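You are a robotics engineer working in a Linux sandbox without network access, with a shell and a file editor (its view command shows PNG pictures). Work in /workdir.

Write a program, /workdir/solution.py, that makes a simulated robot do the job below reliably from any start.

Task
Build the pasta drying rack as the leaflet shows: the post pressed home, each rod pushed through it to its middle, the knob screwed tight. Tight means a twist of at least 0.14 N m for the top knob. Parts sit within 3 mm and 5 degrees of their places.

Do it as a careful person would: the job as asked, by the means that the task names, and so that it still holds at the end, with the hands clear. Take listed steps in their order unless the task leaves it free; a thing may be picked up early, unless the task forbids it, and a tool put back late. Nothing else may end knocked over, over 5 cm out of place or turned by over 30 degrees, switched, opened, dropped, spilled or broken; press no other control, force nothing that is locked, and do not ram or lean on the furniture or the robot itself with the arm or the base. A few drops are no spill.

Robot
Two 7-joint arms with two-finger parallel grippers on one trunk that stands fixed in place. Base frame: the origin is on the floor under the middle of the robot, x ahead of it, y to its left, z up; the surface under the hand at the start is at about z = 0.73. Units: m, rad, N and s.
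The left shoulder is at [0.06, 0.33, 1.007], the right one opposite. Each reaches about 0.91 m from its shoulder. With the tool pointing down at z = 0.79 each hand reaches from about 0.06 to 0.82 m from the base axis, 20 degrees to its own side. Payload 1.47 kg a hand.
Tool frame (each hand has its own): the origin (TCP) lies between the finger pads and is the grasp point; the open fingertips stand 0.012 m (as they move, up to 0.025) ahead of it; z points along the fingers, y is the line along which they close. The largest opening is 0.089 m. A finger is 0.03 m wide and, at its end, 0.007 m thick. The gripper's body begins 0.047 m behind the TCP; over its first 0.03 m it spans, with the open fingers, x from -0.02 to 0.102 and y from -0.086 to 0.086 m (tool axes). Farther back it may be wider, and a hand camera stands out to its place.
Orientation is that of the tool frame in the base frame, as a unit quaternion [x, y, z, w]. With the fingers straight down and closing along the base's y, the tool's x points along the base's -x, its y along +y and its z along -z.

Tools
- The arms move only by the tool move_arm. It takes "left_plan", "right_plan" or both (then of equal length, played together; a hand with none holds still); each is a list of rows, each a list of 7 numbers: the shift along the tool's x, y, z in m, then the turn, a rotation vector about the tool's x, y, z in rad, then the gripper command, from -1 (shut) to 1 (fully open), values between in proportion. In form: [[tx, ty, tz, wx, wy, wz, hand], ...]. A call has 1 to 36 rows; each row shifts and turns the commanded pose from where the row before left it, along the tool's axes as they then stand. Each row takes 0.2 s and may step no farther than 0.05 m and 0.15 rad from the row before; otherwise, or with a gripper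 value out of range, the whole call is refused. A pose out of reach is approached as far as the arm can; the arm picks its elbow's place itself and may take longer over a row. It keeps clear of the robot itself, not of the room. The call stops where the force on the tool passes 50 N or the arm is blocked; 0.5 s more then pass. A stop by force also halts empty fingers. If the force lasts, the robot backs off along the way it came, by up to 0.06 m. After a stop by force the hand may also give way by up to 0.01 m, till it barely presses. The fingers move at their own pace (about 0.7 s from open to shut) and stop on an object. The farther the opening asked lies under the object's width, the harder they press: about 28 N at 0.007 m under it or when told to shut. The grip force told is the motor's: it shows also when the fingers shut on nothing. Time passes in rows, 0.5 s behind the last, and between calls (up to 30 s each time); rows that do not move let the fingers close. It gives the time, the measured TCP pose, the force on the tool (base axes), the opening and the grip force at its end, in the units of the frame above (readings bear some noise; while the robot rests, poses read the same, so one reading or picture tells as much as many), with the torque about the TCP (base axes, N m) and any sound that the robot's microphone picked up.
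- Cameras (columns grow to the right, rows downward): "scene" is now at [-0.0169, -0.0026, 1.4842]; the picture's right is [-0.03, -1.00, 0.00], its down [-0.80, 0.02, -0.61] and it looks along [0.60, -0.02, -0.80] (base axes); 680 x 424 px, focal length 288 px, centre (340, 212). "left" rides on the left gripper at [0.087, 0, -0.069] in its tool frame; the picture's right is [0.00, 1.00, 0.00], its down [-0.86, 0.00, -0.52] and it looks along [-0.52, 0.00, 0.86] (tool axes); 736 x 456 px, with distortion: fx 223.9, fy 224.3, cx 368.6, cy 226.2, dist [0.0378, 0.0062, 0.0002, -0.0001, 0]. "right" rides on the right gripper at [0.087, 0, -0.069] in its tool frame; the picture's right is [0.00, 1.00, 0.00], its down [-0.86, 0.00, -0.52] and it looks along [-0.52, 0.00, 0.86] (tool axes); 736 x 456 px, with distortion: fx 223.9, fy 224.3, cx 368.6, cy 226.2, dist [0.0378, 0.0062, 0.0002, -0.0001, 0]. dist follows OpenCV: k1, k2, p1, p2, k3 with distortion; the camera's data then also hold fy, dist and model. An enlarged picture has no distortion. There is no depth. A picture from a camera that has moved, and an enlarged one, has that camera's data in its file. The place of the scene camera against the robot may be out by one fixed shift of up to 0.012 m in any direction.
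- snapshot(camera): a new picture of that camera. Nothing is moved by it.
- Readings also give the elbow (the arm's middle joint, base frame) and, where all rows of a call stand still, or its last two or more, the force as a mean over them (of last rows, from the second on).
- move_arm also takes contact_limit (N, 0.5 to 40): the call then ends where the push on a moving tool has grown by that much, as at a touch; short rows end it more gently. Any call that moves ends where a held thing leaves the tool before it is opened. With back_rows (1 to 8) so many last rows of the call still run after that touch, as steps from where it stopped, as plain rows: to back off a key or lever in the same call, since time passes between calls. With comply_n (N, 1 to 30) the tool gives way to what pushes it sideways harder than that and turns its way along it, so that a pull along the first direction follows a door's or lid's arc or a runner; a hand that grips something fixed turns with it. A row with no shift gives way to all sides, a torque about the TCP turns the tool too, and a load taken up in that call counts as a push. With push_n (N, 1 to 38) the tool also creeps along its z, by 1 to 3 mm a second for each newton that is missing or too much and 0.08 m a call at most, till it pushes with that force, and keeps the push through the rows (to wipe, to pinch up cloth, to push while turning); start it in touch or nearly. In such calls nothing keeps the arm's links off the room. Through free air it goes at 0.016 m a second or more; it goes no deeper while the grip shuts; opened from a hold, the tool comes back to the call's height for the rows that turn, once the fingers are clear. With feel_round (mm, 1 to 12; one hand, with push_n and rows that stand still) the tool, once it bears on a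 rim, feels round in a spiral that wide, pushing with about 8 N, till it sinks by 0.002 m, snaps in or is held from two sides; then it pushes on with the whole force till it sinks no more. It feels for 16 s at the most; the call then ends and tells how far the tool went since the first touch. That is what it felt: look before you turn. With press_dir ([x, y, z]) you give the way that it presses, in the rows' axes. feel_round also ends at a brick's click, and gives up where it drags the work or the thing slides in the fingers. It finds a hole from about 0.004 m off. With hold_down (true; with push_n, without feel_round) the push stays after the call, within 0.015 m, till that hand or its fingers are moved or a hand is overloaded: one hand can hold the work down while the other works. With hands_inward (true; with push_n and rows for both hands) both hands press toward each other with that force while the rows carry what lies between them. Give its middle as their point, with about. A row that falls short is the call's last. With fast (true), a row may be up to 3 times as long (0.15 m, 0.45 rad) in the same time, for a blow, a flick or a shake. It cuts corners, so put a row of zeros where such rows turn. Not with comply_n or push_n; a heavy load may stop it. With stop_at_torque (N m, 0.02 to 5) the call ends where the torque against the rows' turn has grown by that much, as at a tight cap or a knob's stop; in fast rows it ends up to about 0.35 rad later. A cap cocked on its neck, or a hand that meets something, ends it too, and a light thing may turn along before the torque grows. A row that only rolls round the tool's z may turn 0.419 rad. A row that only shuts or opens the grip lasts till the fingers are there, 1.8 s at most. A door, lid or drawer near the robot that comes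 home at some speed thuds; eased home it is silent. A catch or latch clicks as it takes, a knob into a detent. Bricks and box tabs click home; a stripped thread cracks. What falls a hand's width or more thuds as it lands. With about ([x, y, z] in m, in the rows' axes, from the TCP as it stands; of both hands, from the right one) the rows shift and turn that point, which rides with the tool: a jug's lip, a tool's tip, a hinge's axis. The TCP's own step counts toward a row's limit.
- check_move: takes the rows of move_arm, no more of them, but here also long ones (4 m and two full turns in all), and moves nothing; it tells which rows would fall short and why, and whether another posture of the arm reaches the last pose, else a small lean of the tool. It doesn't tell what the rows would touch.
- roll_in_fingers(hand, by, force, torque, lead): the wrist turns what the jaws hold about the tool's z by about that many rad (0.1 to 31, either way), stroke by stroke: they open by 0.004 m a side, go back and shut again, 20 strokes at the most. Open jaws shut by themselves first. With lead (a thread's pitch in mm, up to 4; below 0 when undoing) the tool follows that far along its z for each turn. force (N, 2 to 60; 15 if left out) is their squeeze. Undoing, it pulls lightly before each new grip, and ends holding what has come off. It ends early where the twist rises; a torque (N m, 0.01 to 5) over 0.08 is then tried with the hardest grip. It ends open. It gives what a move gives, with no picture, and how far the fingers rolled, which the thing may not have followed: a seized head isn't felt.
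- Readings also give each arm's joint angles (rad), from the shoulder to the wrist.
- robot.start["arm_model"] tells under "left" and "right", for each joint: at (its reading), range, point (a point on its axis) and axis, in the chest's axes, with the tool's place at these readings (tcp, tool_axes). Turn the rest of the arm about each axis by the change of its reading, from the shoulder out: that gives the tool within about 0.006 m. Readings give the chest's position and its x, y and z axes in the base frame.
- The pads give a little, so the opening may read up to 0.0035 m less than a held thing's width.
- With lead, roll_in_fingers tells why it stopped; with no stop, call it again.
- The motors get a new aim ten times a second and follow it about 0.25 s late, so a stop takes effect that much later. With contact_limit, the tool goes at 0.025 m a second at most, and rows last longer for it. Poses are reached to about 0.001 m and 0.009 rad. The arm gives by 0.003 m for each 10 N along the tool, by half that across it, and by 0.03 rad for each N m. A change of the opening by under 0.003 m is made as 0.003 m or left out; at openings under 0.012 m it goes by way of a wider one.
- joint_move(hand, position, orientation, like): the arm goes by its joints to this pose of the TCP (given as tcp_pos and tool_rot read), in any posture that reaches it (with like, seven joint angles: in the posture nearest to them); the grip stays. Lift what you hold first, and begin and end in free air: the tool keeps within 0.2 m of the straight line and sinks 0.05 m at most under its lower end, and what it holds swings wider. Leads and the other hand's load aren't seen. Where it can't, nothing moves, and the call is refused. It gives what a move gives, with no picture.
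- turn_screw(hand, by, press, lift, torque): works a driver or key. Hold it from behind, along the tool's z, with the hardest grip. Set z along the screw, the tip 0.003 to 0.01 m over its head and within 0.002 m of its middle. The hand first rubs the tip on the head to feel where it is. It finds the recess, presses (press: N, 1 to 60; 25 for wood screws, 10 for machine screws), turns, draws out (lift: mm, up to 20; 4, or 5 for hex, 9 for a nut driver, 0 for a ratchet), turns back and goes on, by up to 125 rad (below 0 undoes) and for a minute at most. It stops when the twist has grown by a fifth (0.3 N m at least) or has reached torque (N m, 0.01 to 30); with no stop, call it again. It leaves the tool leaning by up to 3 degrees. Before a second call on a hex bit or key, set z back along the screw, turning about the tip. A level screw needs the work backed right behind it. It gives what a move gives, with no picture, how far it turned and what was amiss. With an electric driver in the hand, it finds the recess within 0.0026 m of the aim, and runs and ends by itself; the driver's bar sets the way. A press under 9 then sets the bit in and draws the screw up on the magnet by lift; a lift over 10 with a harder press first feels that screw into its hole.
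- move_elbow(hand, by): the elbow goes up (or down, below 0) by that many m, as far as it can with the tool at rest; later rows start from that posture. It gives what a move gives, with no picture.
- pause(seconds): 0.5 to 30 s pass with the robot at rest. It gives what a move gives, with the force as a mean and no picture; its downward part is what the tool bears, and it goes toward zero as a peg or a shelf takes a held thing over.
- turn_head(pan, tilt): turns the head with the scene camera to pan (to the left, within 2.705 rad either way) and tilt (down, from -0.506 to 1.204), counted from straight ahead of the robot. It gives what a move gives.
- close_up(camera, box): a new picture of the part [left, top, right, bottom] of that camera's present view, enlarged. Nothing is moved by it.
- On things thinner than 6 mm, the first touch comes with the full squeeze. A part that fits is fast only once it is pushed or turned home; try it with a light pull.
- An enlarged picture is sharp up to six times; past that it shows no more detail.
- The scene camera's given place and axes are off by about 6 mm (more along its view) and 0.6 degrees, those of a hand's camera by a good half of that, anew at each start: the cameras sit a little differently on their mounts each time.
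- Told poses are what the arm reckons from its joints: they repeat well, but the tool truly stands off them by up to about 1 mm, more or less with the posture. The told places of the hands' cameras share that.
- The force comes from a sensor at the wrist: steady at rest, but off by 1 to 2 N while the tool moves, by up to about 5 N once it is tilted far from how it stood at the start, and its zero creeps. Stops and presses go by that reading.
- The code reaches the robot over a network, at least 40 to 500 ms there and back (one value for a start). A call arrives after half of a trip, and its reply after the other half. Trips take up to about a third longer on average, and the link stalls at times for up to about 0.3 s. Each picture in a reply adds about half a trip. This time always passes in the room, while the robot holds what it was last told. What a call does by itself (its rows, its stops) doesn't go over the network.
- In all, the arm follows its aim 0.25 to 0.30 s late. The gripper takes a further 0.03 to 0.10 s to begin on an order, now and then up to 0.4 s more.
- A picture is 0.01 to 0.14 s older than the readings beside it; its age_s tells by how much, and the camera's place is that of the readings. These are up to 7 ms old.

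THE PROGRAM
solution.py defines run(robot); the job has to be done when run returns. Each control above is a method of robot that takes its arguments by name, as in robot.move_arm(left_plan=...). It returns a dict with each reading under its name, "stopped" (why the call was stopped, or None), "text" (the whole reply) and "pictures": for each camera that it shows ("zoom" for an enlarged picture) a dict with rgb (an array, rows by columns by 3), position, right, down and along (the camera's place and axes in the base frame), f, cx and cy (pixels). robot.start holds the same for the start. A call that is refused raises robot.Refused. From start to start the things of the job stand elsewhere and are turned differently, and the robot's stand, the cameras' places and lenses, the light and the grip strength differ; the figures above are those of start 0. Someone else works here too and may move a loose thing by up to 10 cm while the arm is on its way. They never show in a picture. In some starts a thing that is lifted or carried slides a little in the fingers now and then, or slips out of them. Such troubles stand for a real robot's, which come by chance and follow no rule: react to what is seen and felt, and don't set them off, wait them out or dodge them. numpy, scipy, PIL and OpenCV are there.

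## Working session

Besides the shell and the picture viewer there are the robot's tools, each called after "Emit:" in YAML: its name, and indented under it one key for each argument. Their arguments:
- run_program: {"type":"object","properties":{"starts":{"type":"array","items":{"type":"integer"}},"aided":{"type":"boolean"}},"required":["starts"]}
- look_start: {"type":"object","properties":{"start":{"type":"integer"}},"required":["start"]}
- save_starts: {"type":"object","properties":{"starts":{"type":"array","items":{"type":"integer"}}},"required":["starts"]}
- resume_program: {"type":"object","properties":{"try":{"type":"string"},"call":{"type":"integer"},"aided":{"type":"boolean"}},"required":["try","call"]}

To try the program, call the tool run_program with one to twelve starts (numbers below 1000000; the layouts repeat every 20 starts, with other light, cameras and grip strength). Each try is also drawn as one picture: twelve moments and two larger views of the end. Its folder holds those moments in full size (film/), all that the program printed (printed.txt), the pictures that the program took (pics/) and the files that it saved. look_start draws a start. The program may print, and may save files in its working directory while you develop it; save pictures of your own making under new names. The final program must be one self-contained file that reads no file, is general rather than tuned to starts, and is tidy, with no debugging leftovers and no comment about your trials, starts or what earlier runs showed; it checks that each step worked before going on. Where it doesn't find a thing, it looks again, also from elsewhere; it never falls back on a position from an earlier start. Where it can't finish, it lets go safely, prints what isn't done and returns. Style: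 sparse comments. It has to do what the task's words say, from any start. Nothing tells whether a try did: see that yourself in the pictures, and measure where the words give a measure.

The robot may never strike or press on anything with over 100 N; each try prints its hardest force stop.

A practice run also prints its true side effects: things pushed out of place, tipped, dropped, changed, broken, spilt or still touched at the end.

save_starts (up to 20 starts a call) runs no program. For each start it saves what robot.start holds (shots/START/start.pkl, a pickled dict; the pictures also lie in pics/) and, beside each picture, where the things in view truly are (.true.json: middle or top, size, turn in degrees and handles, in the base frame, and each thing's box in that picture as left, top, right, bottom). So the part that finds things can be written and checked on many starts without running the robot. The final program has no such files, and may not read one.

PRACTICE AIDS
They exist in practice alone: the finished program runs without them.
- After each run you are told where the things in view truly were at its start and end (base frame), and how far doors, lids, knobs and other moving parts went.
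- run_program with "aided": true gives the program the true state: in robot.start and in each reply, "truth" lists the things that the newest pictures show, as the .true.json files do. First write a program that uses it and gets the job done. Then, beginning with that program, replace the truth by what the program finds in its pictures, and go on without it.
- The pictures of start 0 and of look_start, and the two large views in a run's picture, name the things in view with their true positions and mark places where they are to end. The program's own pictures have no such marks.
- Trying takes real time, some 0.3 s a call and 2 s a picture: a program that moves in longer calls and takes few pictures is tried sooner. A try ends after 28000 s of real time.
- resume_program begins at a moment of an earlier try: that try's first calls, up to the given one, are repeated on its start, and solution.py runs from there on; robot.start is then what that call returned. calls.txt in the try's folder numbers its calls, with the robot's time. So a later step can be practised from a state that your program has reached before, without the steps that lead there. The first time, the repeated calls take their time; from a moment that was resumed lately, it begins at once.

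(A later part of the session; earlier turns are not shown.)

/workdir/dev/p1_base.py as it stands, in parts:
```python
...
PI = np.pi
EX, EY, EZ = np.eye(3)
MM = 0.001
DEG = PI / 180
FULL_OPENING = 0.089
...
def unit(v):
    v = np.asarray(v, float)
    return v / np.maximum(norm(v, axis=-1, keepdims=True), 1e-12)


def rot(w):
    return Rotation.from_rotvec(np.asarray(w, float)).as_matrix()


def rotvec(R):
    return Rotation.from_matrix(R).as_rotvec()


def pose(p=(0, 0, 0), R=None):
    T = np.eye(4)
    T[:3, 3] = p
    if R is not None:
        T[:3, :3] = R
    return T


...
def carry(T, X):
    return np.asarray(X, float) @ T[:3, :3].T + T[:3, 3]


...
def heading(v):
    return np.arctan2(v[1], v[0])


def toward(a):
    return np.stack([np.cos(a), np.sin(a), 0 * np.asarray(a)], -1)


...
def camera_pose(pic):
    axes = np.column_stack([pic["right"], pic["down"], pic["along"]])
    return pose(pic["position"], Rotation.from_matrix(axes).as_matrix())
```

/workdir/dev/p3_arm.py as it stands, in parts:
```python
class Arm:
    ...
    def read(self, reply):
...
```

View /workdir/m.png

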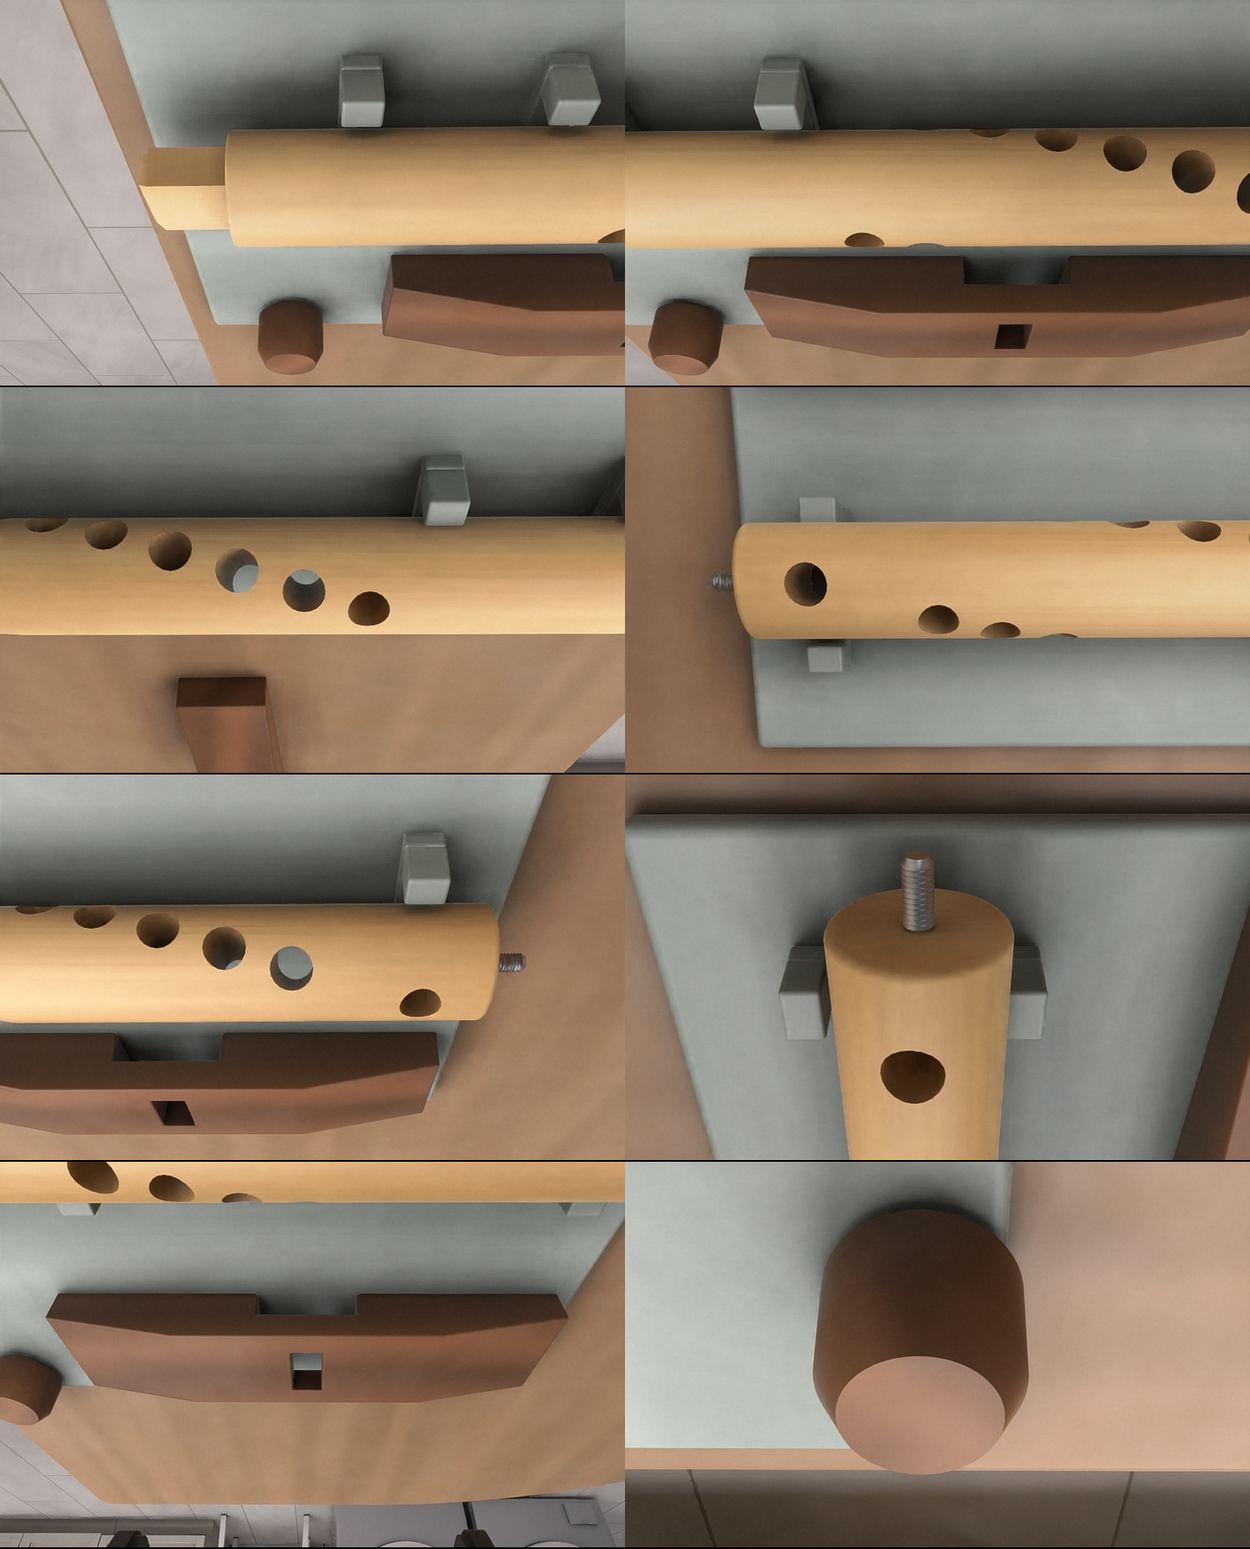

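```bash
cd /workdir; cat > dev/p2_vision.py <<'EOF'
class Frame:
    """A pose to be estimated, with how far it may lie from its first guess (own axes)."""

    def __init__(self, T, shift=0.0, turn=0.0):
        self.T, self.prior = T.copy(), T.copy()
        self.slack = np.r_[np.broadcast_to(shift, 3), np.broadcast_to(turn, 3)].astype(float)


def chain(frames):
    T = np.eye(4)
    for frame in frames:
        T = T @ frame.T
    return T


def colours(rgb):
    log = np.log(cv2.GaussianBlur(rgb.astype(np.float32), (0, 0), 0.8) + 4)
    red, yellow = log[..., 0] - log[..., 1], log[..., 1] - log[..., 2]
    return np.dstack([log.mean(2), red - yellow, red + yellow])


def table_colour(rgb):
    """Brightness, hue and saturation of the bare table, the largest wooden area in view."""
    c = colours(rgb).reshape(-1, 3)
    c = c[c[:, 0] > 3.8]
    return np.median(c[c[:, 2] > np.percentile(c[:, 2], 93) - 0.15], axis=0)


def ramp(x, a, b):
    return np.clip((x - a) / (b - a), 0, 1)


def sample(image, uv):
    uv = uv.astype(np.float32)
    flat = uv.reshape(-1, uv.shape[-2], 2)
    out = cv2.remap(image, flat[..., 0], flat[..., 1], cv2.INTER_LINEAR, borderMode=cv2.BORDER_REPLICATE)
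    return out.reshape(uv.shape[:-1] + image.shape[2:])


class View:
    """An undistorted picture, the frames that place its camera, and what is wood in it."""

    def __init__(self, pic, frames, table, hands=()):
        self.frames, self.hands = frames, list(hands)
        self.f, self.centre = pic["f"], np.array([pic["cx"], pic["cy"]])
        self.size = np.array(pic["rgb"].shape[1::-1])
        self.rgb = cv2.GaussianBlur(pic["rgb"].astype(np.float32), (0, 0), 0.7)
        bright, hue, sat = np.moveaxis(colours(pic["rgb"]) - table.astype(np.float32), 2, 0)
        wood = ramp(sat, -0.26, -0.16)
        dark = ramp(hue + 0.12 * np.clip(sat - 0.05, 0, 0.4) + 0.04 * np.clip(-bright - 0.3, 0, 0.7), 0.025, 0.06)
        self.maps = {"dark": wood * dark, "pale": wood * ramp(-hue, 0.035, 0.07), "wood": wood, "bright": bright}

    def project(self, X):
        c = carry(inv(chain(self.frames)), X)
        depth = np.maximum(c[..., 2], 1e-3)
        return self.centre + self.f * c[..., :2] / depth[..., None], depth

    def shows(self, uv, border=2):
        return np.all((uv > border) & (uv < self.size - 1 - border), axis=-1)


class Body:
    def __init__(self, shape, *frames):
        self.shape, self.frames = shape, frames

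    @property
    def T(self):
        return chain(self.frames)


def hidden(X, eye, bodies):
    """Which of the points X can't be seen from eye."""
    ray = eye - X
    length = norm(ray, axis=1, keepdims=True)
    out = np.zeros(len(X), bool)
    for body in bodies:
        back = inv(body.T)
        start, way = carry(back, X), (ray / length) @ back[:3, :3].T
        low, high = body.shape.box
        with np.errstate(divide="ignore", invalid="ignore"):
            t = np.stack([(low - start) / way, (high - start) / way])
        near = np.maximum(np.nanmax(t.min(0), axis=1), 1.5 * MM)
        far = np.minimum(np.nanmin(t.max(0), axis=1), length[:, 0] - 0.02)
        k = np.flatnonzero((far > near) & ~out)
        t = near[k, None] + (far - near)[k, None] * np.linspace(0.02, 0.98, 20)
        out[k] = body.shape.inside(start[k, None] + t[..., None] * way[k, None]).any(1)
    return out


def find_edges(view, body, blockers, reach, rough):
    """Looks across the body's expected edges, within reach (m), for the real ones."""
    T, eye = body.T, chain(view.frames)[:3, 3]
    P, along, outward, outline = body.shape.edges(carry(inv(T), eye))
    X = carry(T, P)
    uv, depth = view.project(X)
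    keep = view.shows(uv, 4) & (depth > 0.03) & (outline | (not rough))
    keep[keep] = ~hidden(X[keep], eye, blockers)
    tangent = view.project(X + along @ T[:3, :3].T * 1e-4)[0] - uv
    keep &= norm(tangent, axis=1) > 0.1e-4 * view.f / depth
    if keep.sum() < 3:
        return None
    P, X, uv, depth, tangent = P[keep], X[keep], uv[keep], depth[keep], unit(tangent[keep])
    normal = tangent[:, ::-1] * [1, -1]
    side = view.project(X + outward[keep] @ T[:3, :3].T * 1e-4)[0] - uv
    normal *= np.where(np.sum(side * normal, 1) < 0, -1, 1)[:, None]
    scale = view.f / depth
    span = np.maximum(reach * scale, 2.5)
    stride = np.maximum(span / 12, 0.5)
    across = np.arange(-18, 19) * stride[:, None]
    breadth = np.clip(0.5 * MM * scale, 0.7, 2.0)[:, None, None] * np.linspace(-1.5, 1.5, 5)[:, None]
    spots = (uv[:, None, None] + breadth[..., None] * tangent[:, None, None]
             + across[:, None, :, None] * normal[:, None, None])
    if rough:
        line = sample(view.maps[body.shape.wood], spots).mean(1)
        total = np.cumsum(line, axis=1)
        mean = (total[:, 4:] - total[:, :-4]) / 4
        score = np.pad(mean[:, :-5] - mean[:, 5:], ((0, 0), (5, 4)))
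        least = 0.3
    else:
        line = sample(view.rgb, spots).mean(1)
        change = np.pad(line[:, 2:] - line[:, :-2], ((0, 0), (1, 1), (0, 0))) / (2 * stride[:, None, None])
        tone = unit(line + 4)
        shade = np.sum(change * tone, 2)
        tint = norm(change - shade[..., None] * tone, axis=2)
        score = np.hypot(shade, 3 * tint) / (norm(line.mean(1), axis=1, keepdims=True) + 20)
        least = 0.012
    peak = (score >= np.roll(score, 1, 1)) & (score > np.roll(score, -1, 1))
    peak &= (np.abs(across) <= span[:, None]) & view.shows(spots[:, 2])
    best = np.argmax(score * peak * np.exp(-0.7 * (across / span[:, None]) ** 2), axis=1).clip(1, 35)
    k = np.arange(len(best))
    a, b, c = score[k, best - 1], score[k, best], score[k, best + 1]
    offset = across[k, best] + stride * np.clip(0.5 * (a - c) / np.minimum(a - 2 * b + c, -1e-9), -1, 1)
    weight = peak[k, best] * ramp(b, least, 2.5 * least)
    return {"P": P, "uv": uv + offset[:, None] * normal, "normal": normal, "weight": weight, "scale": scale}


def residuals(view, body, edges):
    X = carry(body.T, edges["P"])
    uv, depth = view.project(X)
    return np.sum((uv - edges["uv"]) * edges["normal"], axis=1), X, uv, depth


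def improve(found, free, noise):
    """One robust Gauss-Newton step on all free frames."""
    slot = {id(frame): 6 * i for i, frame in enumerate(free)}
    slack = np.maximum(np.concatenate([frame.slack for frame in free]), 1e-6)
    drift = [inv(frame.prior) @ frame.T for frame in free]
    H = np.diag(slack ** -2)
    g = np.concatenate([np.r_[D[:3, 3], rotvec(D[:3, :3])] for D in drift]) / slack ** 2
    for view, body, edges in found:
        r, X, uv, depth = residuals(view, body, edges)
        n = edges["normal"]
        pull = np.column_stack([n * view.f, -np.sum(n * (uv - view.centre), 1)]) / depth[:, None]
        pull = pull @ chain(view.frames)[:3, :3].T
        J = np.zeros((len(r), len(g)))
        for frames, sign in ((body.frames, 1), (view.frames, -1)):
            T = np.eye(4)
            for frame in frames:
                T = T @ frame.T
                if id(frame) in slot:
                    twist = np.hstack([pull @ T[:3, :3], np.cross(X - T[:3, 3], pull) @ T[:3, :3]])
                    J[:, slot[id(frame)]:slot[id(frame)] + 6] += sign * twist
        sigma = np.hypot(0.5, noise * edges["scale"])
        w = edges["weight"] / (1 + (r / sigma / 1.5) ** 2) ** 2 / (2 * sigma) ** 2
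        H += J.T @ (J * w[:, None])
        g += J.T @ (w * r)
    step = -slack * np.linalg.solve(H * np.outer(slack, slack), g * slack)
    for frame in free:
        s = step[slot[id(frame)]:][:6]
        frame.T = frame.T @ pose(s[:3], rot(s[3:]))


def fit(scenes, reach=8 * MM):
    """Fits bodies to pictures; scenes holds (view, bodies). Gives the share of each shape's edges that was met."""
    frames = [f for view, bodies in scenes for part in [view, *bodies] for f in part.frames]
    free = list({id(f): f for f in frames if f.slack.any()}.values())
    stages = [(r, True) for r in reach * 0.6 ** np.r_[0, np.arange(8)] if r > 2 * MM]
    stages += [(r * MM, False) for r in (1.6, 1.2, 0.9, 0.7)]
    for span, rough in stages:
        found = [(view, body, find_edges(view, body, bodies + view.hands, span, rough))
                 for view, bodies in scenes for body in bodies]
        found = [item for item in found if item[2]]
        for noise in (0.6, 0.35, 0.2):
            improve(found, free, noise * span)
    tally = {}
    for view, body, edges in found:
        met = (np.abs(residuals(view, body, edges)[0]) < np.hypot(1.0, 0.5 * MM * edges["scale"])) & (edges["weight"] > 0.3)
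        tally[body.shape] = tally.get(body.shape, 0) + np.array([met.sum(), len(met)])
    return {body.shape: tally[body.shape][0] / (tally[body.shape][1] + 8) if body.shape in tally else 0.0
            for _, bodies in scenes for body in bodies}


EOF
cat > dev/p2_shapes.py <<'EOF'
def line_samples(a, b, n1, n2, gap):
    """Points on a straight edge between two faces with normals n1 and n2."""
    a, b = np.asarray(a, float), np.asarray(b, float)
    n = max(2, int(norm(b - a) / gap))
    P = a + (b - a) * ((np.arange(n) + 0.7) / (n + 0.4))[:, None]
    return np.stack(np.broadcast_arrays(P, unit(b - a), unit(n1), unit(n2)), 1)


def ring_samples(radius, z, slope1, slope2, n):
    """Points on a circle round z between two faces; slopes are the normals' elevations."""
    radial = toward((np.arange(n) + 0.5) * 2 * PI / n)
    normals = [radial * np.cos(s) + EZ * np.sin(s) for s in (slope1, slope2)]
    return np.stack([radial * radius + EZ * z, np.cross(EZ, radial), *normals], 1)


def facing(samples, eye):
    P, along, n1, n2 = np.moveaxis(samples, 1, 0)
    a, b = np.sum(unit(eye - P) * n1, 1), np.sum(unit(eye - P) * n2, 1)
    seen = (np.maximum(a, b) > 0.08) & (np.abs(a) + np.abs(b) > 0.1)
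    return P[seen], along[seen], (n1 + n2)[seen], (np.minimum(a, b) < 0)[seen]


def limbs(radius, heights, eye):
    """The two outlines of a cylinder round z."""
    half = np.arccos(min(radius / max(norm(eye[:2]), 1e-6), 1))
    radial = np.repeat(toward(heading(eye) + np.array([half, -half])), len(heights), axis=0)
    P = radial * radius + EZ * np.tile(heights, 2)[:, None]
    return P, 0 * P + EZ, radial, np.ones(len(P), bool)


def joined(*parts):
    return [np.concatenate(columns) for columns in zip(*parts)]


class Foot:
    """A half-lapped foot: x along it, z up from the middle of its sole."""
    wood = "dark"

    def __init__(self, notch_on_top):
        self.notch_on_top = notch_on_top
        L, W, H = FOOT
        self.box = np.array([[-L, -W, 0], [L, W, H]])
        if notch_on_top:
            half = [(L, 0), (L, FOOT_END), (FOOT_FLAT, H), (NOTCH + BEVEL, H), (NOTCH, H - BEVEL), (NOTCH, H / 2)]
            rim, (a, b) = H / 2, MORTISE
        else:
            half = [(NOTCH, H / 2), (NOTCH, 0), (L, 0), (L, FOOT_END), (FOOT_FLAT, H)]
            rim, (b, a) = H, MORTISE
        corners = np.array([(x, 0, z) for x, z in half] + [(-x, 0, z) for x, z in half[::-1]])
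        normals = unit(np.cross(np.roll(corners, -1, 0) - corners, -EY))
        parts = []
        for i, c in enumerate(corners):
            following = corners[(i + 1) % len(corners)]
            if norm(following - c) > 0.01:
                parts += [line_samples(c + s * W * EY, following + s * W * EY, normals[i], s * EY, 0.005) for s in (1, -1)]
            concave = abs(abs(c[0]) - NOTCH) + abs(c[2] - H / 2) < 1e-6
            if normals[i] @ normals[i - 1] < 0.5 and not concave:
                parts.append(line_samples(c - W * EY, c + W * EY, normals[i], normals[i - 1], 0.003))
        for s in (1, -1):
            parts.append(line_samples((s * a, -b, rim), (s * a, b, rim), EZ, -s * EX, 0.0015))
            parts.append(line_samples((-a, s * b, rim), (a, s * b, rim), EZ, -s * EY, 0.0015))
        self.samples = np.concatenate(parts)

    def edges(self, eye):
        P, along, outward, outline = facing(self.samples, eye)
        return P, along, outward, outline & (np.abs(P[:, 0]) > NOTCH + 2 * MM)

    def inside(self, P):
        x, y, z = np.abs(P[..., 0]), np.abs(P[..., 1]), P[..., 2]
        top = np.interp(x, [FOOT_FLAT, FOOT[0]], [FOOT[2], FOOT_END])
        notch = (x < NOTCH + 0.3 * MM) & ((z > FOOT[2] / 2 - 0.3 * MM) == self.notch_on_top)
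        a, b = MORTISE if self.notch_on_top else MORTISE[::-1]
        return (z < top - 0.2 * MM) & (z > 0) & (x < FOOT[0]) & (y < FOOT[1] - 0.2 * MM) & ~notch & ~((x < a) & (y < b))


class Post:
    """The post: z up from its shoulder, x along the wide side of its tenon."""
    wood = "pale"

    def __init__(self):
        R = POST_RADIUS
        self.box = np.array([[-R, -R, -TENON[2]], [R, R, POST_HEIGHT]])
        a, b, depth = TENON
        parts = [ring_samples(R, 0, 0, -PI / 2, 36), ring_samples(R, POST_HEIGHT, 0, PI / 2, 36)]
        for s in (1, -1):
            parts += [line_samples((s * a, t * b, -2 * MM), (s * a, t * b, 4 * MM - depth), s * EX, t * EY, 0.0015) for t in (1, -1)]
            parts.append(line_samples((TENON_BEVEL - a, s * b, -depth), (a - TENON_BEVEL, s * b, -depth), s * EY, -EZ, 0.0015))
        self.samples = np.concatenate(parts)
        t = (np.arange(20) + 0.5) * 2 * PI / 20
        side, up = HOLE_RADIUS * np.cos(t), HOLE_RADIUS * np.sin(t)
        out = np.sqrt(R ** 2 - side ** 2)
        rim = np.column_stack([out, side, up])
        rim = np.stack([rim, unit(np.column_stack([side * up / out, -up, side])), unit(rim * [1, 1, 0]), -unit(rim * [0, 1, 1])], 1)
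        self.rims = np.concatenate([rim @ rot(EZ * (angle + flip)).T + np.outer([1, 0, 0, 0], EZ * height)
                                    for height, angle in HOLES for flip in (0, PI)])

    def edges(self, eye):
        rims = self.rims[np.sum(unit(eye - self.rims[:, 0]) * self.rims[:, 2], 1) > 0.15]
        return joined(facing(self.samples, eye), limbs(POST_RADIUS, np.arange(0.003, POST_HEIGHT, 0.004), eye),
                      (rims[:, 0], rims[:, 1], rims[:, 3], np.zeros(len(rims), bool)))

    def inside(self, P):
        tenon = np.all(np.abs(P) < np.subtract(TENON, 0.2 * MM), axis=-1)
        return tenon | (norm(P[..., :2], axis=-1) < POST_RADIUS - 0.3 * MM) & (P[..., 2] > 0)


class Turned:
    """A round part about z with a cylinder as its second-lowest stretch; profile holds (radius, z)."""

    def __init__(self, wood, profile, gap):
        self.wood, self.profile, self.gap = wood, np.array(profile), gap
        r, z = self.profile.T
        self.box = np.array([[-r.max(), -r.max(), z[0]], [r.max(), r.max(), z[-1]]])
        slopes = np.r_[-PI / 2, np.arctan2(-np.diff(r), np.diff(z)), PI / 2]
        self.rings = [ring_samples(r[i], z[i], slopes[i], slopes[i + 1], int(r[i] / 0.00035)) for i in range(len(r))]

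    def edges(self, eye):
        parts = [facing(ring, eye) for ring in self.rings]
        parts[1:-1] = [[column[part[3]] for column in part] for part in parts[1:-1]]
        (radius, low), (_, high) = self.profile[1:3]
        return joined(*parts, limbs(radius, np.arange(low + self.gap / 2, high, self.gap), eye))

    def inside(self, P):
        r, z = self.profile.T
        return norm(P[..., :2], axis=-1) < np.interp(P[..., 2], z, r, 0, 0) - 0.3 * MM


class Gripper:
    """What a gripper hides, in its tool frame."""
    box = np.array([[-0.05, -0.09, -0.3], [0.05, 0.09, 0.027]])

    def __init__(self, opening):
        self.half = opening / 2
        self.tip = fingertip(opening)

    def inside(self, P):
        x, y, z = np.abs(P[..., 0]), np.abs(P[..., 1]) - self.half, P[..., 2] - self.tip
        finger = (x < 0.018) & (y > -0.002) & (y < 0.012 + 0.6 * np.clip(-z - 0.025, 0, 0.06)) & (z < 0.002)
        return finger | (P[..., 2] < -0.044) & (x < 0.034 + 0.3 * (-0.044 - P[..., 2])) & (np.abs(P[..., 1]) < 0.06)


def fingertip(opening):
    """How far the fingertips stand ahead of the TCP."""
    return 0.025 - 0.013 * (opening / FULL_OPENING) ** 2


EOF
cat > dev/p1_geo.py <<'EOF'
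FOOT = (0.12, 0.023, 0.03)
FOOT_END, FOOT_FLAT, NOTCH, BEVEL = 0.018, 0.06, 0.0233, 0.002
MORTISE = (0.0125, 0.0085)
TENON, TENON_BEVEL = (0.012, 0.008, 0.028), 0.0025
POST_RADIUS, POST_HEIGHT, HOLE_RADIUS = 0.018, 0.3, 0.0065
HOLES = [(0.12 + 0.018 * k, (-90 - 18 * k - 18) * DEG) for k in (0, 1, 2, 3, 4, 5, 6, 7, 9)]


EOF
cat > dev/draw.py <<'EOF'
def draw(view, bodies, name=None, marks=True):
    im = np.clip(view.rgb, 0, 255).astype(np.uint8).copy()
    for body in bodies:
        e = find_edges(view, body, bodies + view.hands, 0.7 * MM, False)
        if not e: continue
        r, X, uv, d = residuals(view, body, e)
        ok = (np.abs(r) < np.hypot(1.0, 0.5 * MM * e['scale'])) & (e['weight'] > 0.3)
        for p, o in zip(uv, ok):
            cv2.circle(im, (int(round(p[0] * 8)), int(round(p[1] * 8))), 8, (0, 255, 0) if o else (255, 0, 0), -1, cv2.LINE_AA, 3)
    if name: cv2.imwrite(name, im[..., ::-1], [cv2.IMWRITE_JPEG_QUALITY, 88])
    return im
def sheet(ims, cols=2, scale=1, out='/workdir/m.png'):
    w = max(i.shape[1] for i in ims); h = max(i.shape[0] for i in ims)
    W = np.zeros((h * ((len(ims) + cols - 1) // cols), w * cols, 3), np.uint8)
    for k, i in enumerate(ims): W[(k // cols) * h:, (k % cols) * w:][:i.shape[0], :i.shape[1]] = i
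    cv2.imwrite(out, cv2.resize(W, None, fx=scale, fy=scale, interpolation=cv2.INTER_AREA)[..., ::-1])
def six(T): return np.round(np.r_[T[:3, 3] * 1000, rotvec(T[:3, :3]) / DEG], 2)
EOF
cat > dev/g1.py <<'EOF'
import pickle,time
for f in ['p1_base','p1_geo','p2_vision','p2_shapes','draw']: exec(open(f'/workdir/dev/{f}.py').read())
np.set_printoptions(precision=2,suppress=True,linewidth=200)
pics,M=pickle.load(open('/workdir/runs/005_start7/views.pkl','rb'))
st=pickle.load(open('/workdir/shots/7/start.pkl','rb'))
tab={c:table_colour(st['pictures'][c]['rgb']) for c in st['pictures']}
mount={h:Frame(M[h],0.005,0.008) for h in M}
V=[View(p,[Frame(camera_pose(p)@inv(M[p['cam']]),0.0005,0.001),mount[p['cam']]],tab[p['cam']]) for p in pics]
foot=Body(Foot(True),Frame(pose([0.52,-0.096,0.73],rot(EZ*-89*DEG)),0.01,[0.002,0.002,0.05]))
sc=[(v,[foot]) for v,p in zip(V,pics) if p['tag']=='foot']
t=time.time();print(fit(sc,0.01),time.time()-t)
if __name__=='__main__':
    print(tab,six(foot.T))
    for h in M: print(h,six(inv(M[h])@mount[h].T))
    for v,b in sc: print(six(inv(v.frames[0].prior)@v.frames[0].T))
    sheet([draw(*sc[i]) for i in(0,4,5,10)])
EOF
python3 dev/g1.py
```

```text
{<__main__.Foot object at 0x7fee60957770>: np.float64(0.8563237774030354)} 0.3762640953063965
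{'scene': array([4.6 , 0.  , 0.49], dtype=float32), 'right': array([ 4.68, -0.  ,  0.51], dtype=float32), 'left': array([ 4.95, -0.01,  0.52], dtype=float32)} [520.41 -96.15 729.45   0.14   0.01 -88.68]
left [ 2.22  2.36  0.7   0.09  0.11 -0.01]
right [ 3.51  2.09 -3.28  0.15 -0.02  0.06]
[-0.16 -0.53  0.24  0.02 -0.01 -0.01]
[-0.27 -0.36 -0.27  0.01 -0.    0.01]
[ 0.27 -0.47  0.08  0.02  0.01 -0.01]
[-0.22  0.29 -0.27  0.01 -0.01  0.02]
[-0.2   0.2   0.16 -0.02 -0.02  0.01]
[-0.07  0.07  0.04 -0.02  0.01  0.01]
[ 0.29  0.81  0.14 -0.02  0.   -0.02]
[ 0.36  0.03 -0.17 -0.    0.03 -0.02]
[-0.64  0.55 -0.06 -0.02 -0.03  0.02]
[-0.37 -0.02 -0.26  0.   -0.   -0.01]
[ 0.11  0.05 -0.1   0.01  0.01 -0.01]
[ 0.13 -0.71 -0.07  0.    0.01 -0.  ]
[ 0.36 -0.23  0.28  0.02  0.   -0.01]
[-0.17  0.05  0.41  0.    0.    0.  ]
[ 0.31  0.03 -0.04 -0.    0.    0.  ]
[ 0.24  0.29 -0.18 -0.01  0.01  0.  ]
```

View /workdir/m.png

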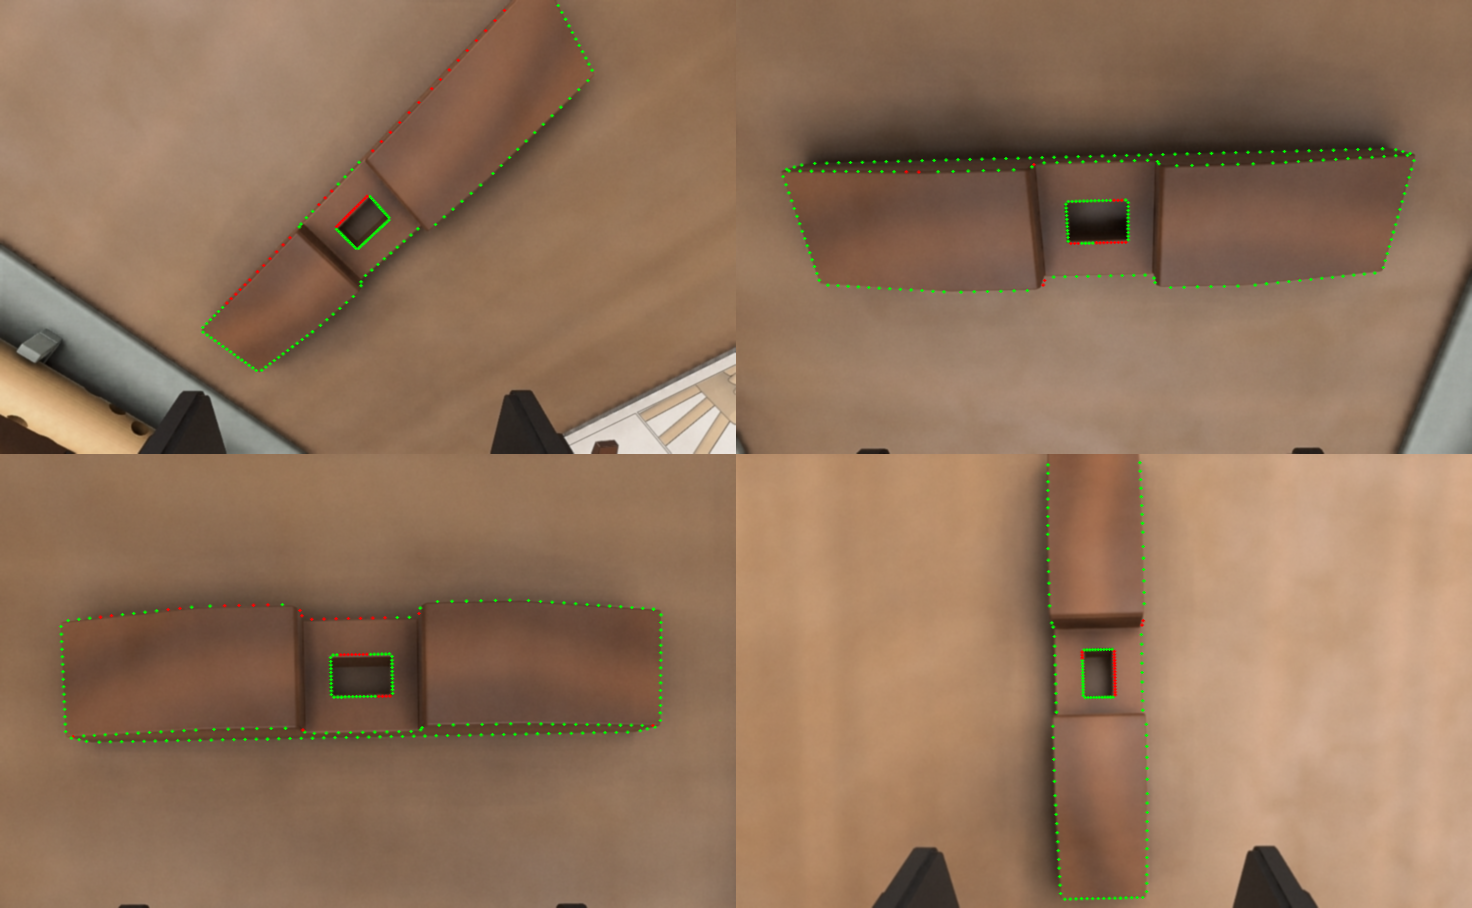

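```bash
cd /workdir; cat > dev/g2.py <<'EOF'
exec(open('/workdir/dev/g1.py').read().split("if __name__")[0])
for m in mount.values(): m.slack[:]=0
R0=np.array([[0,0,1],[1,0,0],[0,1,0.]])
post=Body(Post(),Frame(pose([0.479-0.17+0.028,-0.328,0.762],R0),0.01,[0.03,0.03,0.3]))
post.shape.rims=post.shape.rims[:0]
ps=[(v,[post]) for v,p in zip(V,pics) if p['tag']=='post']
print(fit(ps,0.008),six(post.T),post.T[:3,:3])
if __name__=='__main__':
    z,a=np.meshgrid(np.arange(0.1,0.3,0.0002),np.arange(0,180,0.5)*DEG)
    acc=np.zeros(z.shape+(3,));ws=np.zeros(z.shape)+1e-9
    for v,_ in ps:
      for flip in(0,PI):
        n=toward(a+flip);X=carry(post.T,n*POST_RADIUS+z[...,None]*EZ);uv,d=v.project(X)
        c=np.sum(unit(chain(v.frames)[:3,3]-X)*(n@post.T[:3,:3].T),-1)
        w=np.clip(c,0,1)**8*v.shows(uv)
        acc+=sample(v.rgb,uv)*w[...,None];ws+=w
    im=(acc/ws[...,None]).astype(np.uint8)
    g=im[...,0]<165
    n,lab,stt,cen=cv2.connectedComponentsWithStats(g.astype(np.uint8))
    for s,c in zip(stt[1:],cen[1:]):
        if s[4]>300:print('h %.2f a %.2f'%((0.1+(s[0]+s[2]/2-.5)*0.0002)*1000,(s[1]+s[3]/2-.5)*0.5),s[2]*0.2,s[3]*0.5)
    sheet([im,draw(*ps[2])[80:330],draw(*ps[8])[80:330]],1)
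EOF
python3 dev/g2.py
```

```text
{<__main__.Foot object at 0x7fdb04d578c0>: np.float64(0.8563237774030354)} 0.3254683017730713
{<__main__.Post object at 0x7fdb04550050>: np.float64(0.9084712755598832)} [ 336.37 -328.12  762.02   71.78   67.85   72.04] [[-0.01  0.    1.  ]
 [ 1.   -0.06  0.01]
 [ 0.06  1.   -0.  ]]
h 199.90 a 21.25 200.0 43.0
h 239.90 a 42.00 12.8 41.5
h 199.90 a 118.75 200.0 122.0
h 278.80 a 82.25 13.0 42.0
h 122.50 a 102.25 12.8 42.0
h 141.80 a 122.25 13.0 42.0
```

View /workdir/m.png

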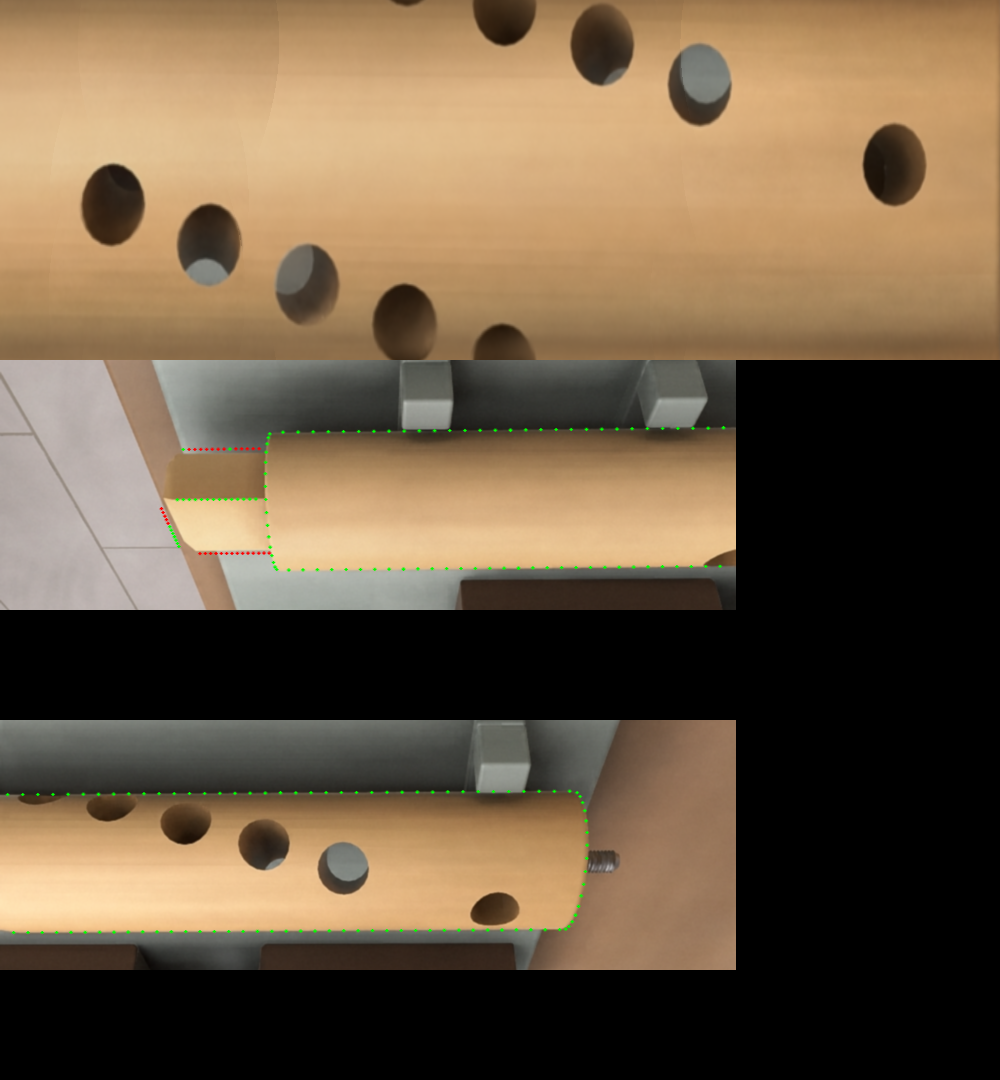

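```bash
cd /workdir; cat > dev/g3.py <<'EOF'
exec(open('/workdir/dev/g1.py').read().split("if __name__")[0])
R0=np.array([[0,0,1],[1,0,0],[0,1,0.]])
G=dict(L=120,W=23,H=30,END=18,FLAT=60,NOTCH=23.3,BEVEL=2,MA=12.5,MB=8.5,TA=11.7,TB=7.7,TD=28,TBV=2.5,PR=18,PH=300,HR=6.4,H0=122.5,HP=19.54,A0=100,
 K0=15,K1=16.5,K2=12,KZ=20,KH=30)
def setg():
    g={k:v*MM for k,v in G.items()}
    globals().update(FOOT=(g['L'],g['W'],g['H']),FOOT_END=g['END'],FOOT_FLAT=g['FLAT'],NOTCH=g['NOTCH'],BEVEL=g['BEVEL'],MORTISE=(g['MA'],g['MB']),TENON=(g['TA'],g['TB'],g['TD']),TENON_BEVEL=g['TBV'],POST_RADIUS=g['PR'],POST_HEIGHT=g['PH'],HOLE_RADIUS=g['HR'],
      HOLES=[(g['H0']+g['HP']*k,(G['A0']+20*k)*DEG) for k in(0,1,2,3,4,5,6,8)])
    foot.shape=Foot(True);cross.shape=Foot(False);post.shape=Post()
    knob.shape=Turned('dark',[(g['K0'],0),(g['K1'],0.001),(g['K1'],g['KZ']),(g['K2'],g['KH'])],0.001)
post=Body(None,Frame(pose([0.3364,-0.3281,0.762],R0@rot(EZ*5.6*DEG)),0.01,[0.03,0.03,0.3]))
cross=Body(None,Frame(pose([0.516,-0.421,0.738],rot(EZ*0)),0.01,0.03))
knob=Body(None,Frame(pose([0.349,-0.452,0.738]),0.01,[0.002,0.002,0]))
setg()
B={'foot':[foot],'post':[post],'cross':[cross],'knob':[knob]}
sc=[(v,B[p['tag']]) for v,p in zip(V,pics)]
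sc[11]=(V[11],[post,cross]);sc[16]=(V[16],[post,cross]);sc[10]=(V[10],[post,cross,knob])
print(fit(sc,0.006).values())
def score(tags):
    s=[(v,b) for (v,b),p in zip(sc,pics) if p['tag'] in tags]
    for m in mount.values(): m.slack[:]=0
    fit(s,0.001);tot=0;n=0
    for v,bs in s:
        for b in bs:
            e=find_edges(v,b,bs,0.001,False)
            if e:
                r=residuals(v,b,e)[0]/e['scale']/MM
                tot+=np.sum(e['weight']*np.exp(-0.5*(r/0.25)**2));n+=len(r)
    return tot/n
for rnd in range(2):
  for keys,tags in[('L W H END FLAT NOTCH MA MB',['foot','cross']),('TA TB TD PR PH HR H0 HP A0',['post']),('K1 K0 K2 KZ KH',['knob'])]:
    for k in keys.split():
        st_=dict(FLAT=2.5,HP=0.03,A0=0.7,KZ=0.7,HR=0.1).get(k,0.25)/(1+rnd*0.5);v0=G[k];ss=[]
        for j in range(-3,4): G[k]=v0+j*st_;setg();ss.append(score(tags))
        G[k]=round(v0+(np.argmax(np.convolve(np.r_[ss[0],ss,ss[-1]],[1,2,1],'valid'))-3)*st_,2);setg();score(tags)
  for m in mount.values(): m.slack[:]=[0.005]*3+[0.008]*3
  print(G,fit(sc,0.001).values())
for b in(foot,post,cross,knob):print(six(b.T))
for h in M: print(h,six(inv(M[h])@mount[h].T))
sheet([draw(*sc[i]) for i in(10,9,18,20)],2)
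EOF
time python3 dev/g3.py
```

```text
{<__main__.Foot object at 0x7f0dfa95b770>: np.float64(0.8563237774030354)} 0.3595569133758545
dict_values([np.float64(0.8650927487352446), np.float64(0.9484412470023981), np.float64(0.9052224371373307), np.float64(0.6172413793103448)])
{'L': np.float64(120.75), 'W': np.float64(23.0), 'H': np.float64(29.75), 'END': np.float64(18.0), 'FLAT': np.float64(60.0), 'NOTCH': np.float64(24.05), 'BEVEL': 2, 'MA': np.float64(12.75), 'MB': np.float64(7.75), 'TA': np.float64(11.7), 'TB': np.float64(7.2), 'TD': np.float64(27.75), 'TBV': 2.5, 'PR': np.float64(18.0), 'PH': np.float64(300.0), 'HR': np.float64(6.2), 'H0': np.float64(122.75), 'HP': np.float64(19.54), 'A0': np.float64(101.4), 'K0': np.float64(15.25), 'K1': np.float64(17.25), 'K2': np.float64(11.25), 'KZ': np.float64(20.0), 'KH': np.float64(30.0)} dict_values([np.float64(0.9888701517706576), np.float64(0.9550898203592815), np.float64(0.9794921875), np.float64(0.7373737373737373)])
{'L': np.float64(121.25), 'W': np.float64(23.0), 'H': np.float64(29.92), 'END': np.float64(18.0), 'FLAT': np.float64(60.0), 'NOTCH': np.float64(24.22), 'BEVEL': 2, 'MA': np.float64(12.75), 'MB': np.float64(7.75), 'TA': np.float64(11.87), 'TB': np.float64(7.2), 'TD': np.float64(28.25), 'TBV': 2.5, 'PR': np.float64(18.0), 'PH': np.float64(300.33), 'HR': np.float64(6.27), 'H0': np.float64(122.92), 'HP': np.float64(19.54), 'A0': np.float64(100.0), 'K0': np.float64(14.92), 'K1': np.float64(17.25), 'K2': np.float64(11.42), 'KZ': np.float64(20.0), 'KH': np.float64(30.0)} dict_values([np.float64(0.9898853674983142), np.float64(0.9663663663663664), np.float64(0.8837890625), np.float64(0.7239057239057239)])
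[520.43 -96.11 728.16   0.19  -0.05 -88.8 ]
[ 336.12 -327.7   761.92   73.43   66.68   73.51]
[ 517.02 -422.33  737.09    0.05   -0.03   -0.04]
[ 349.05 -451.84  738.84    0.01   -0.01   -0.  ]
left [ 2.46  1.48  0.01 -0.12  0.04  0.08]
right [ 3.98  1.78 -3.69  0.1  -0.21  0.13]
real	1m11.586s
user	2m19.182s
sys	0m0.459s
```

View /workdir/m.png

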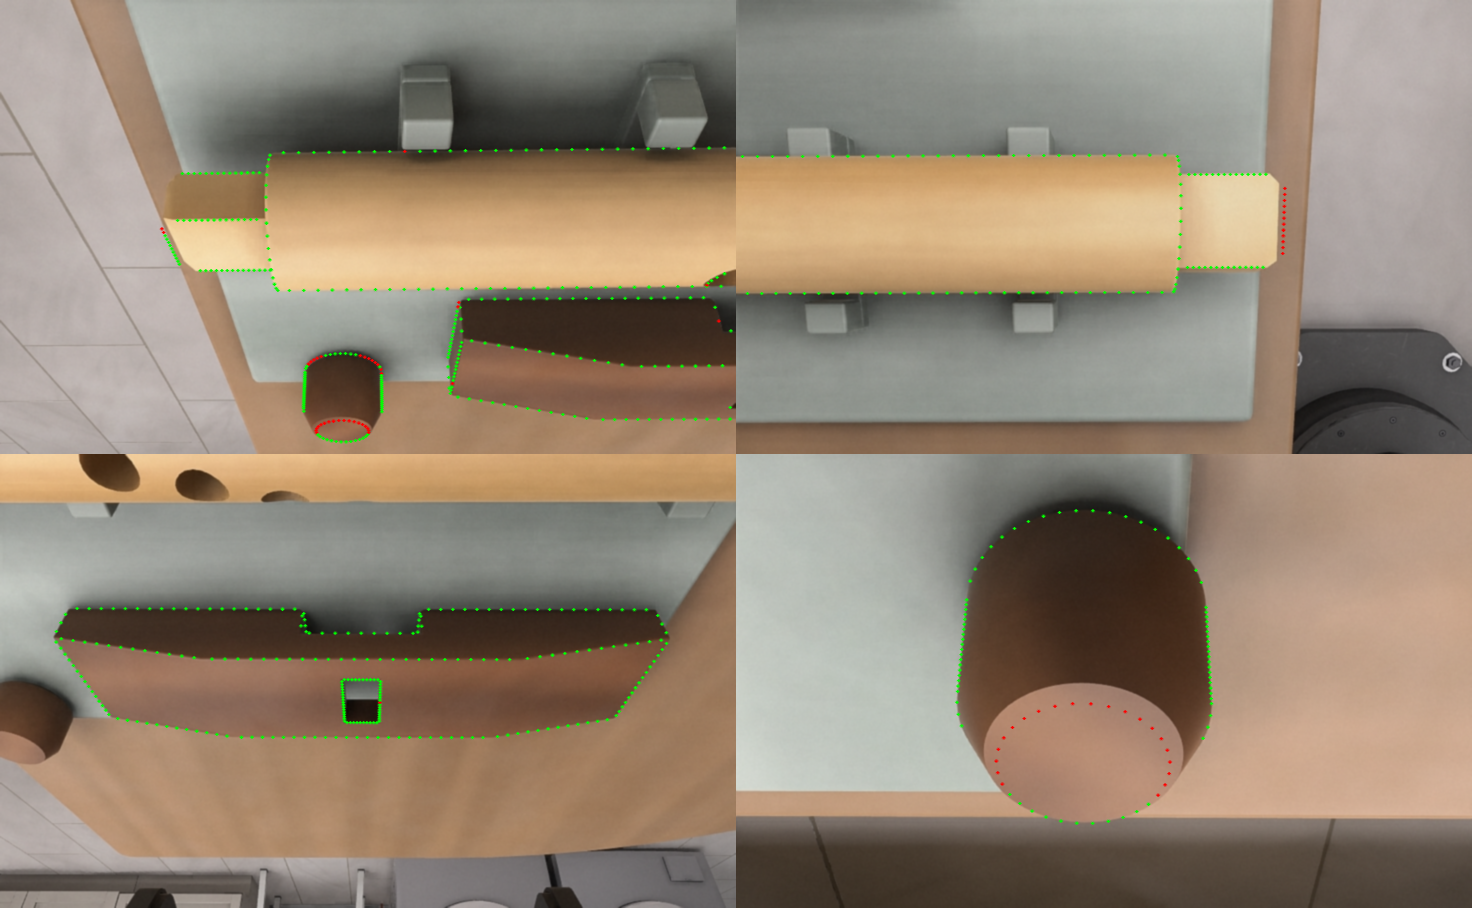

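```bash
cd /workdir; sed -e "s/MA=12.5,MB=8.5,TA=11.7,TB=7.7,TD=28/MA=12.6,MB=7.6,TA=11.8,TB=7.2,TD=27/; s/NOTCH=23.3/NOTCH=23.7/; s/HR=6.4,H0=122.5/HR=6.27,H0=122.7/; s/K0=15,K1=16.5,K2=12,KZ=20/K0=15,K1=17,K2=13,KA=4,KZ=21/; s/(g\['K1'\],0.001)/(g['K1'],g['KA'])/; s/('L W H END FLAT NOTCH MA MB',\['foot','cross'\]),('TA TB TD PR PH HR H0 HP A0'/('TA TB TD PH H0 HP'/; s/'K1 K0 K2 KZ KH'/'K2 K1 K0 KA KZ'/; s/KZ=0.7,/KZ=0.7,KA=0.7,/; s/(10,9,18,20)/(9,21)/" dev/g3.py > dev/g4.py; python3 dev/g4.py | sed 's/np.float64//g'
```

```text
{<__main__.Foot object at 0x7f589315f770>: (0.8563237774030354)} 0.3640620708465576
dict_values([(0.9727148703956344), (0.9812914906457453), (0.966796875), (0.9359430604982206)])
{'L': 120, 'W': 23, 'H': 30, 'END': 18, 'FLAT': 60, 'NOTCH': 23.7, 'BEVEL': 2, 'MA': 12.6, 'MB': 7.6, 'TA': (12.05), 'TB': (6.95), 'TD': (26.75), 'TBV': 2.5, 'PR': 18, 'PH': (300.0), 'HR': 6.27, 'H0': (122.45), 'HP': (19.54), 'A0': 100, 'K0': (15.0), 'K1': (17.0), 'K2': (13.0), 'KA': (3.3), 'KZ': (21.7), 'KH': 30} dict_values([(0.973055934515689), (0.9831019915509958), (0.9677734375), (0.9330985915492958)])
{'L': 120, 'W': 23, 'H': 30, 'END': 18, 'FLAT': 60, 'NOTCH': 23.7, 'BEVEL': 2, 'MA': 12.6, 'MB': 7.6, 'TA': (12.05), 'TB': (6.95), 'TD': (26.58), 'TBV': 2.5, 'PR': 18, 'PH': (299.83), 'HR': 6.27, 'H0': (122.45), 'HP': (19.54), 'A0': 100, 'K0': (14.67), 'K1': (17.0), 'K2': (13.0), 'KA': (3.3), 'KZ': (21.7), 'KH': 30} dict_values([(0.9737380627557981), (0.9849124924562462), (0.966796875), (0.9407665505226481)])
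[520.46 -96.1  729.06   0.12  -0.01 -88.79]
[ 336.41 -327.8   761.6    73.46   66.68   73.54]
[ 517.07 -421.06  737.29    0.09   -0.16    0.17]
[ 349.58 -452.14  737.5    -0.01   -0.02    0.  ]
left [2.22 2.19 1.02 0.1  0.08 0.1 ]
right [ 3.75  1.47 -3.01  0.07 -0.14  0.14]
```

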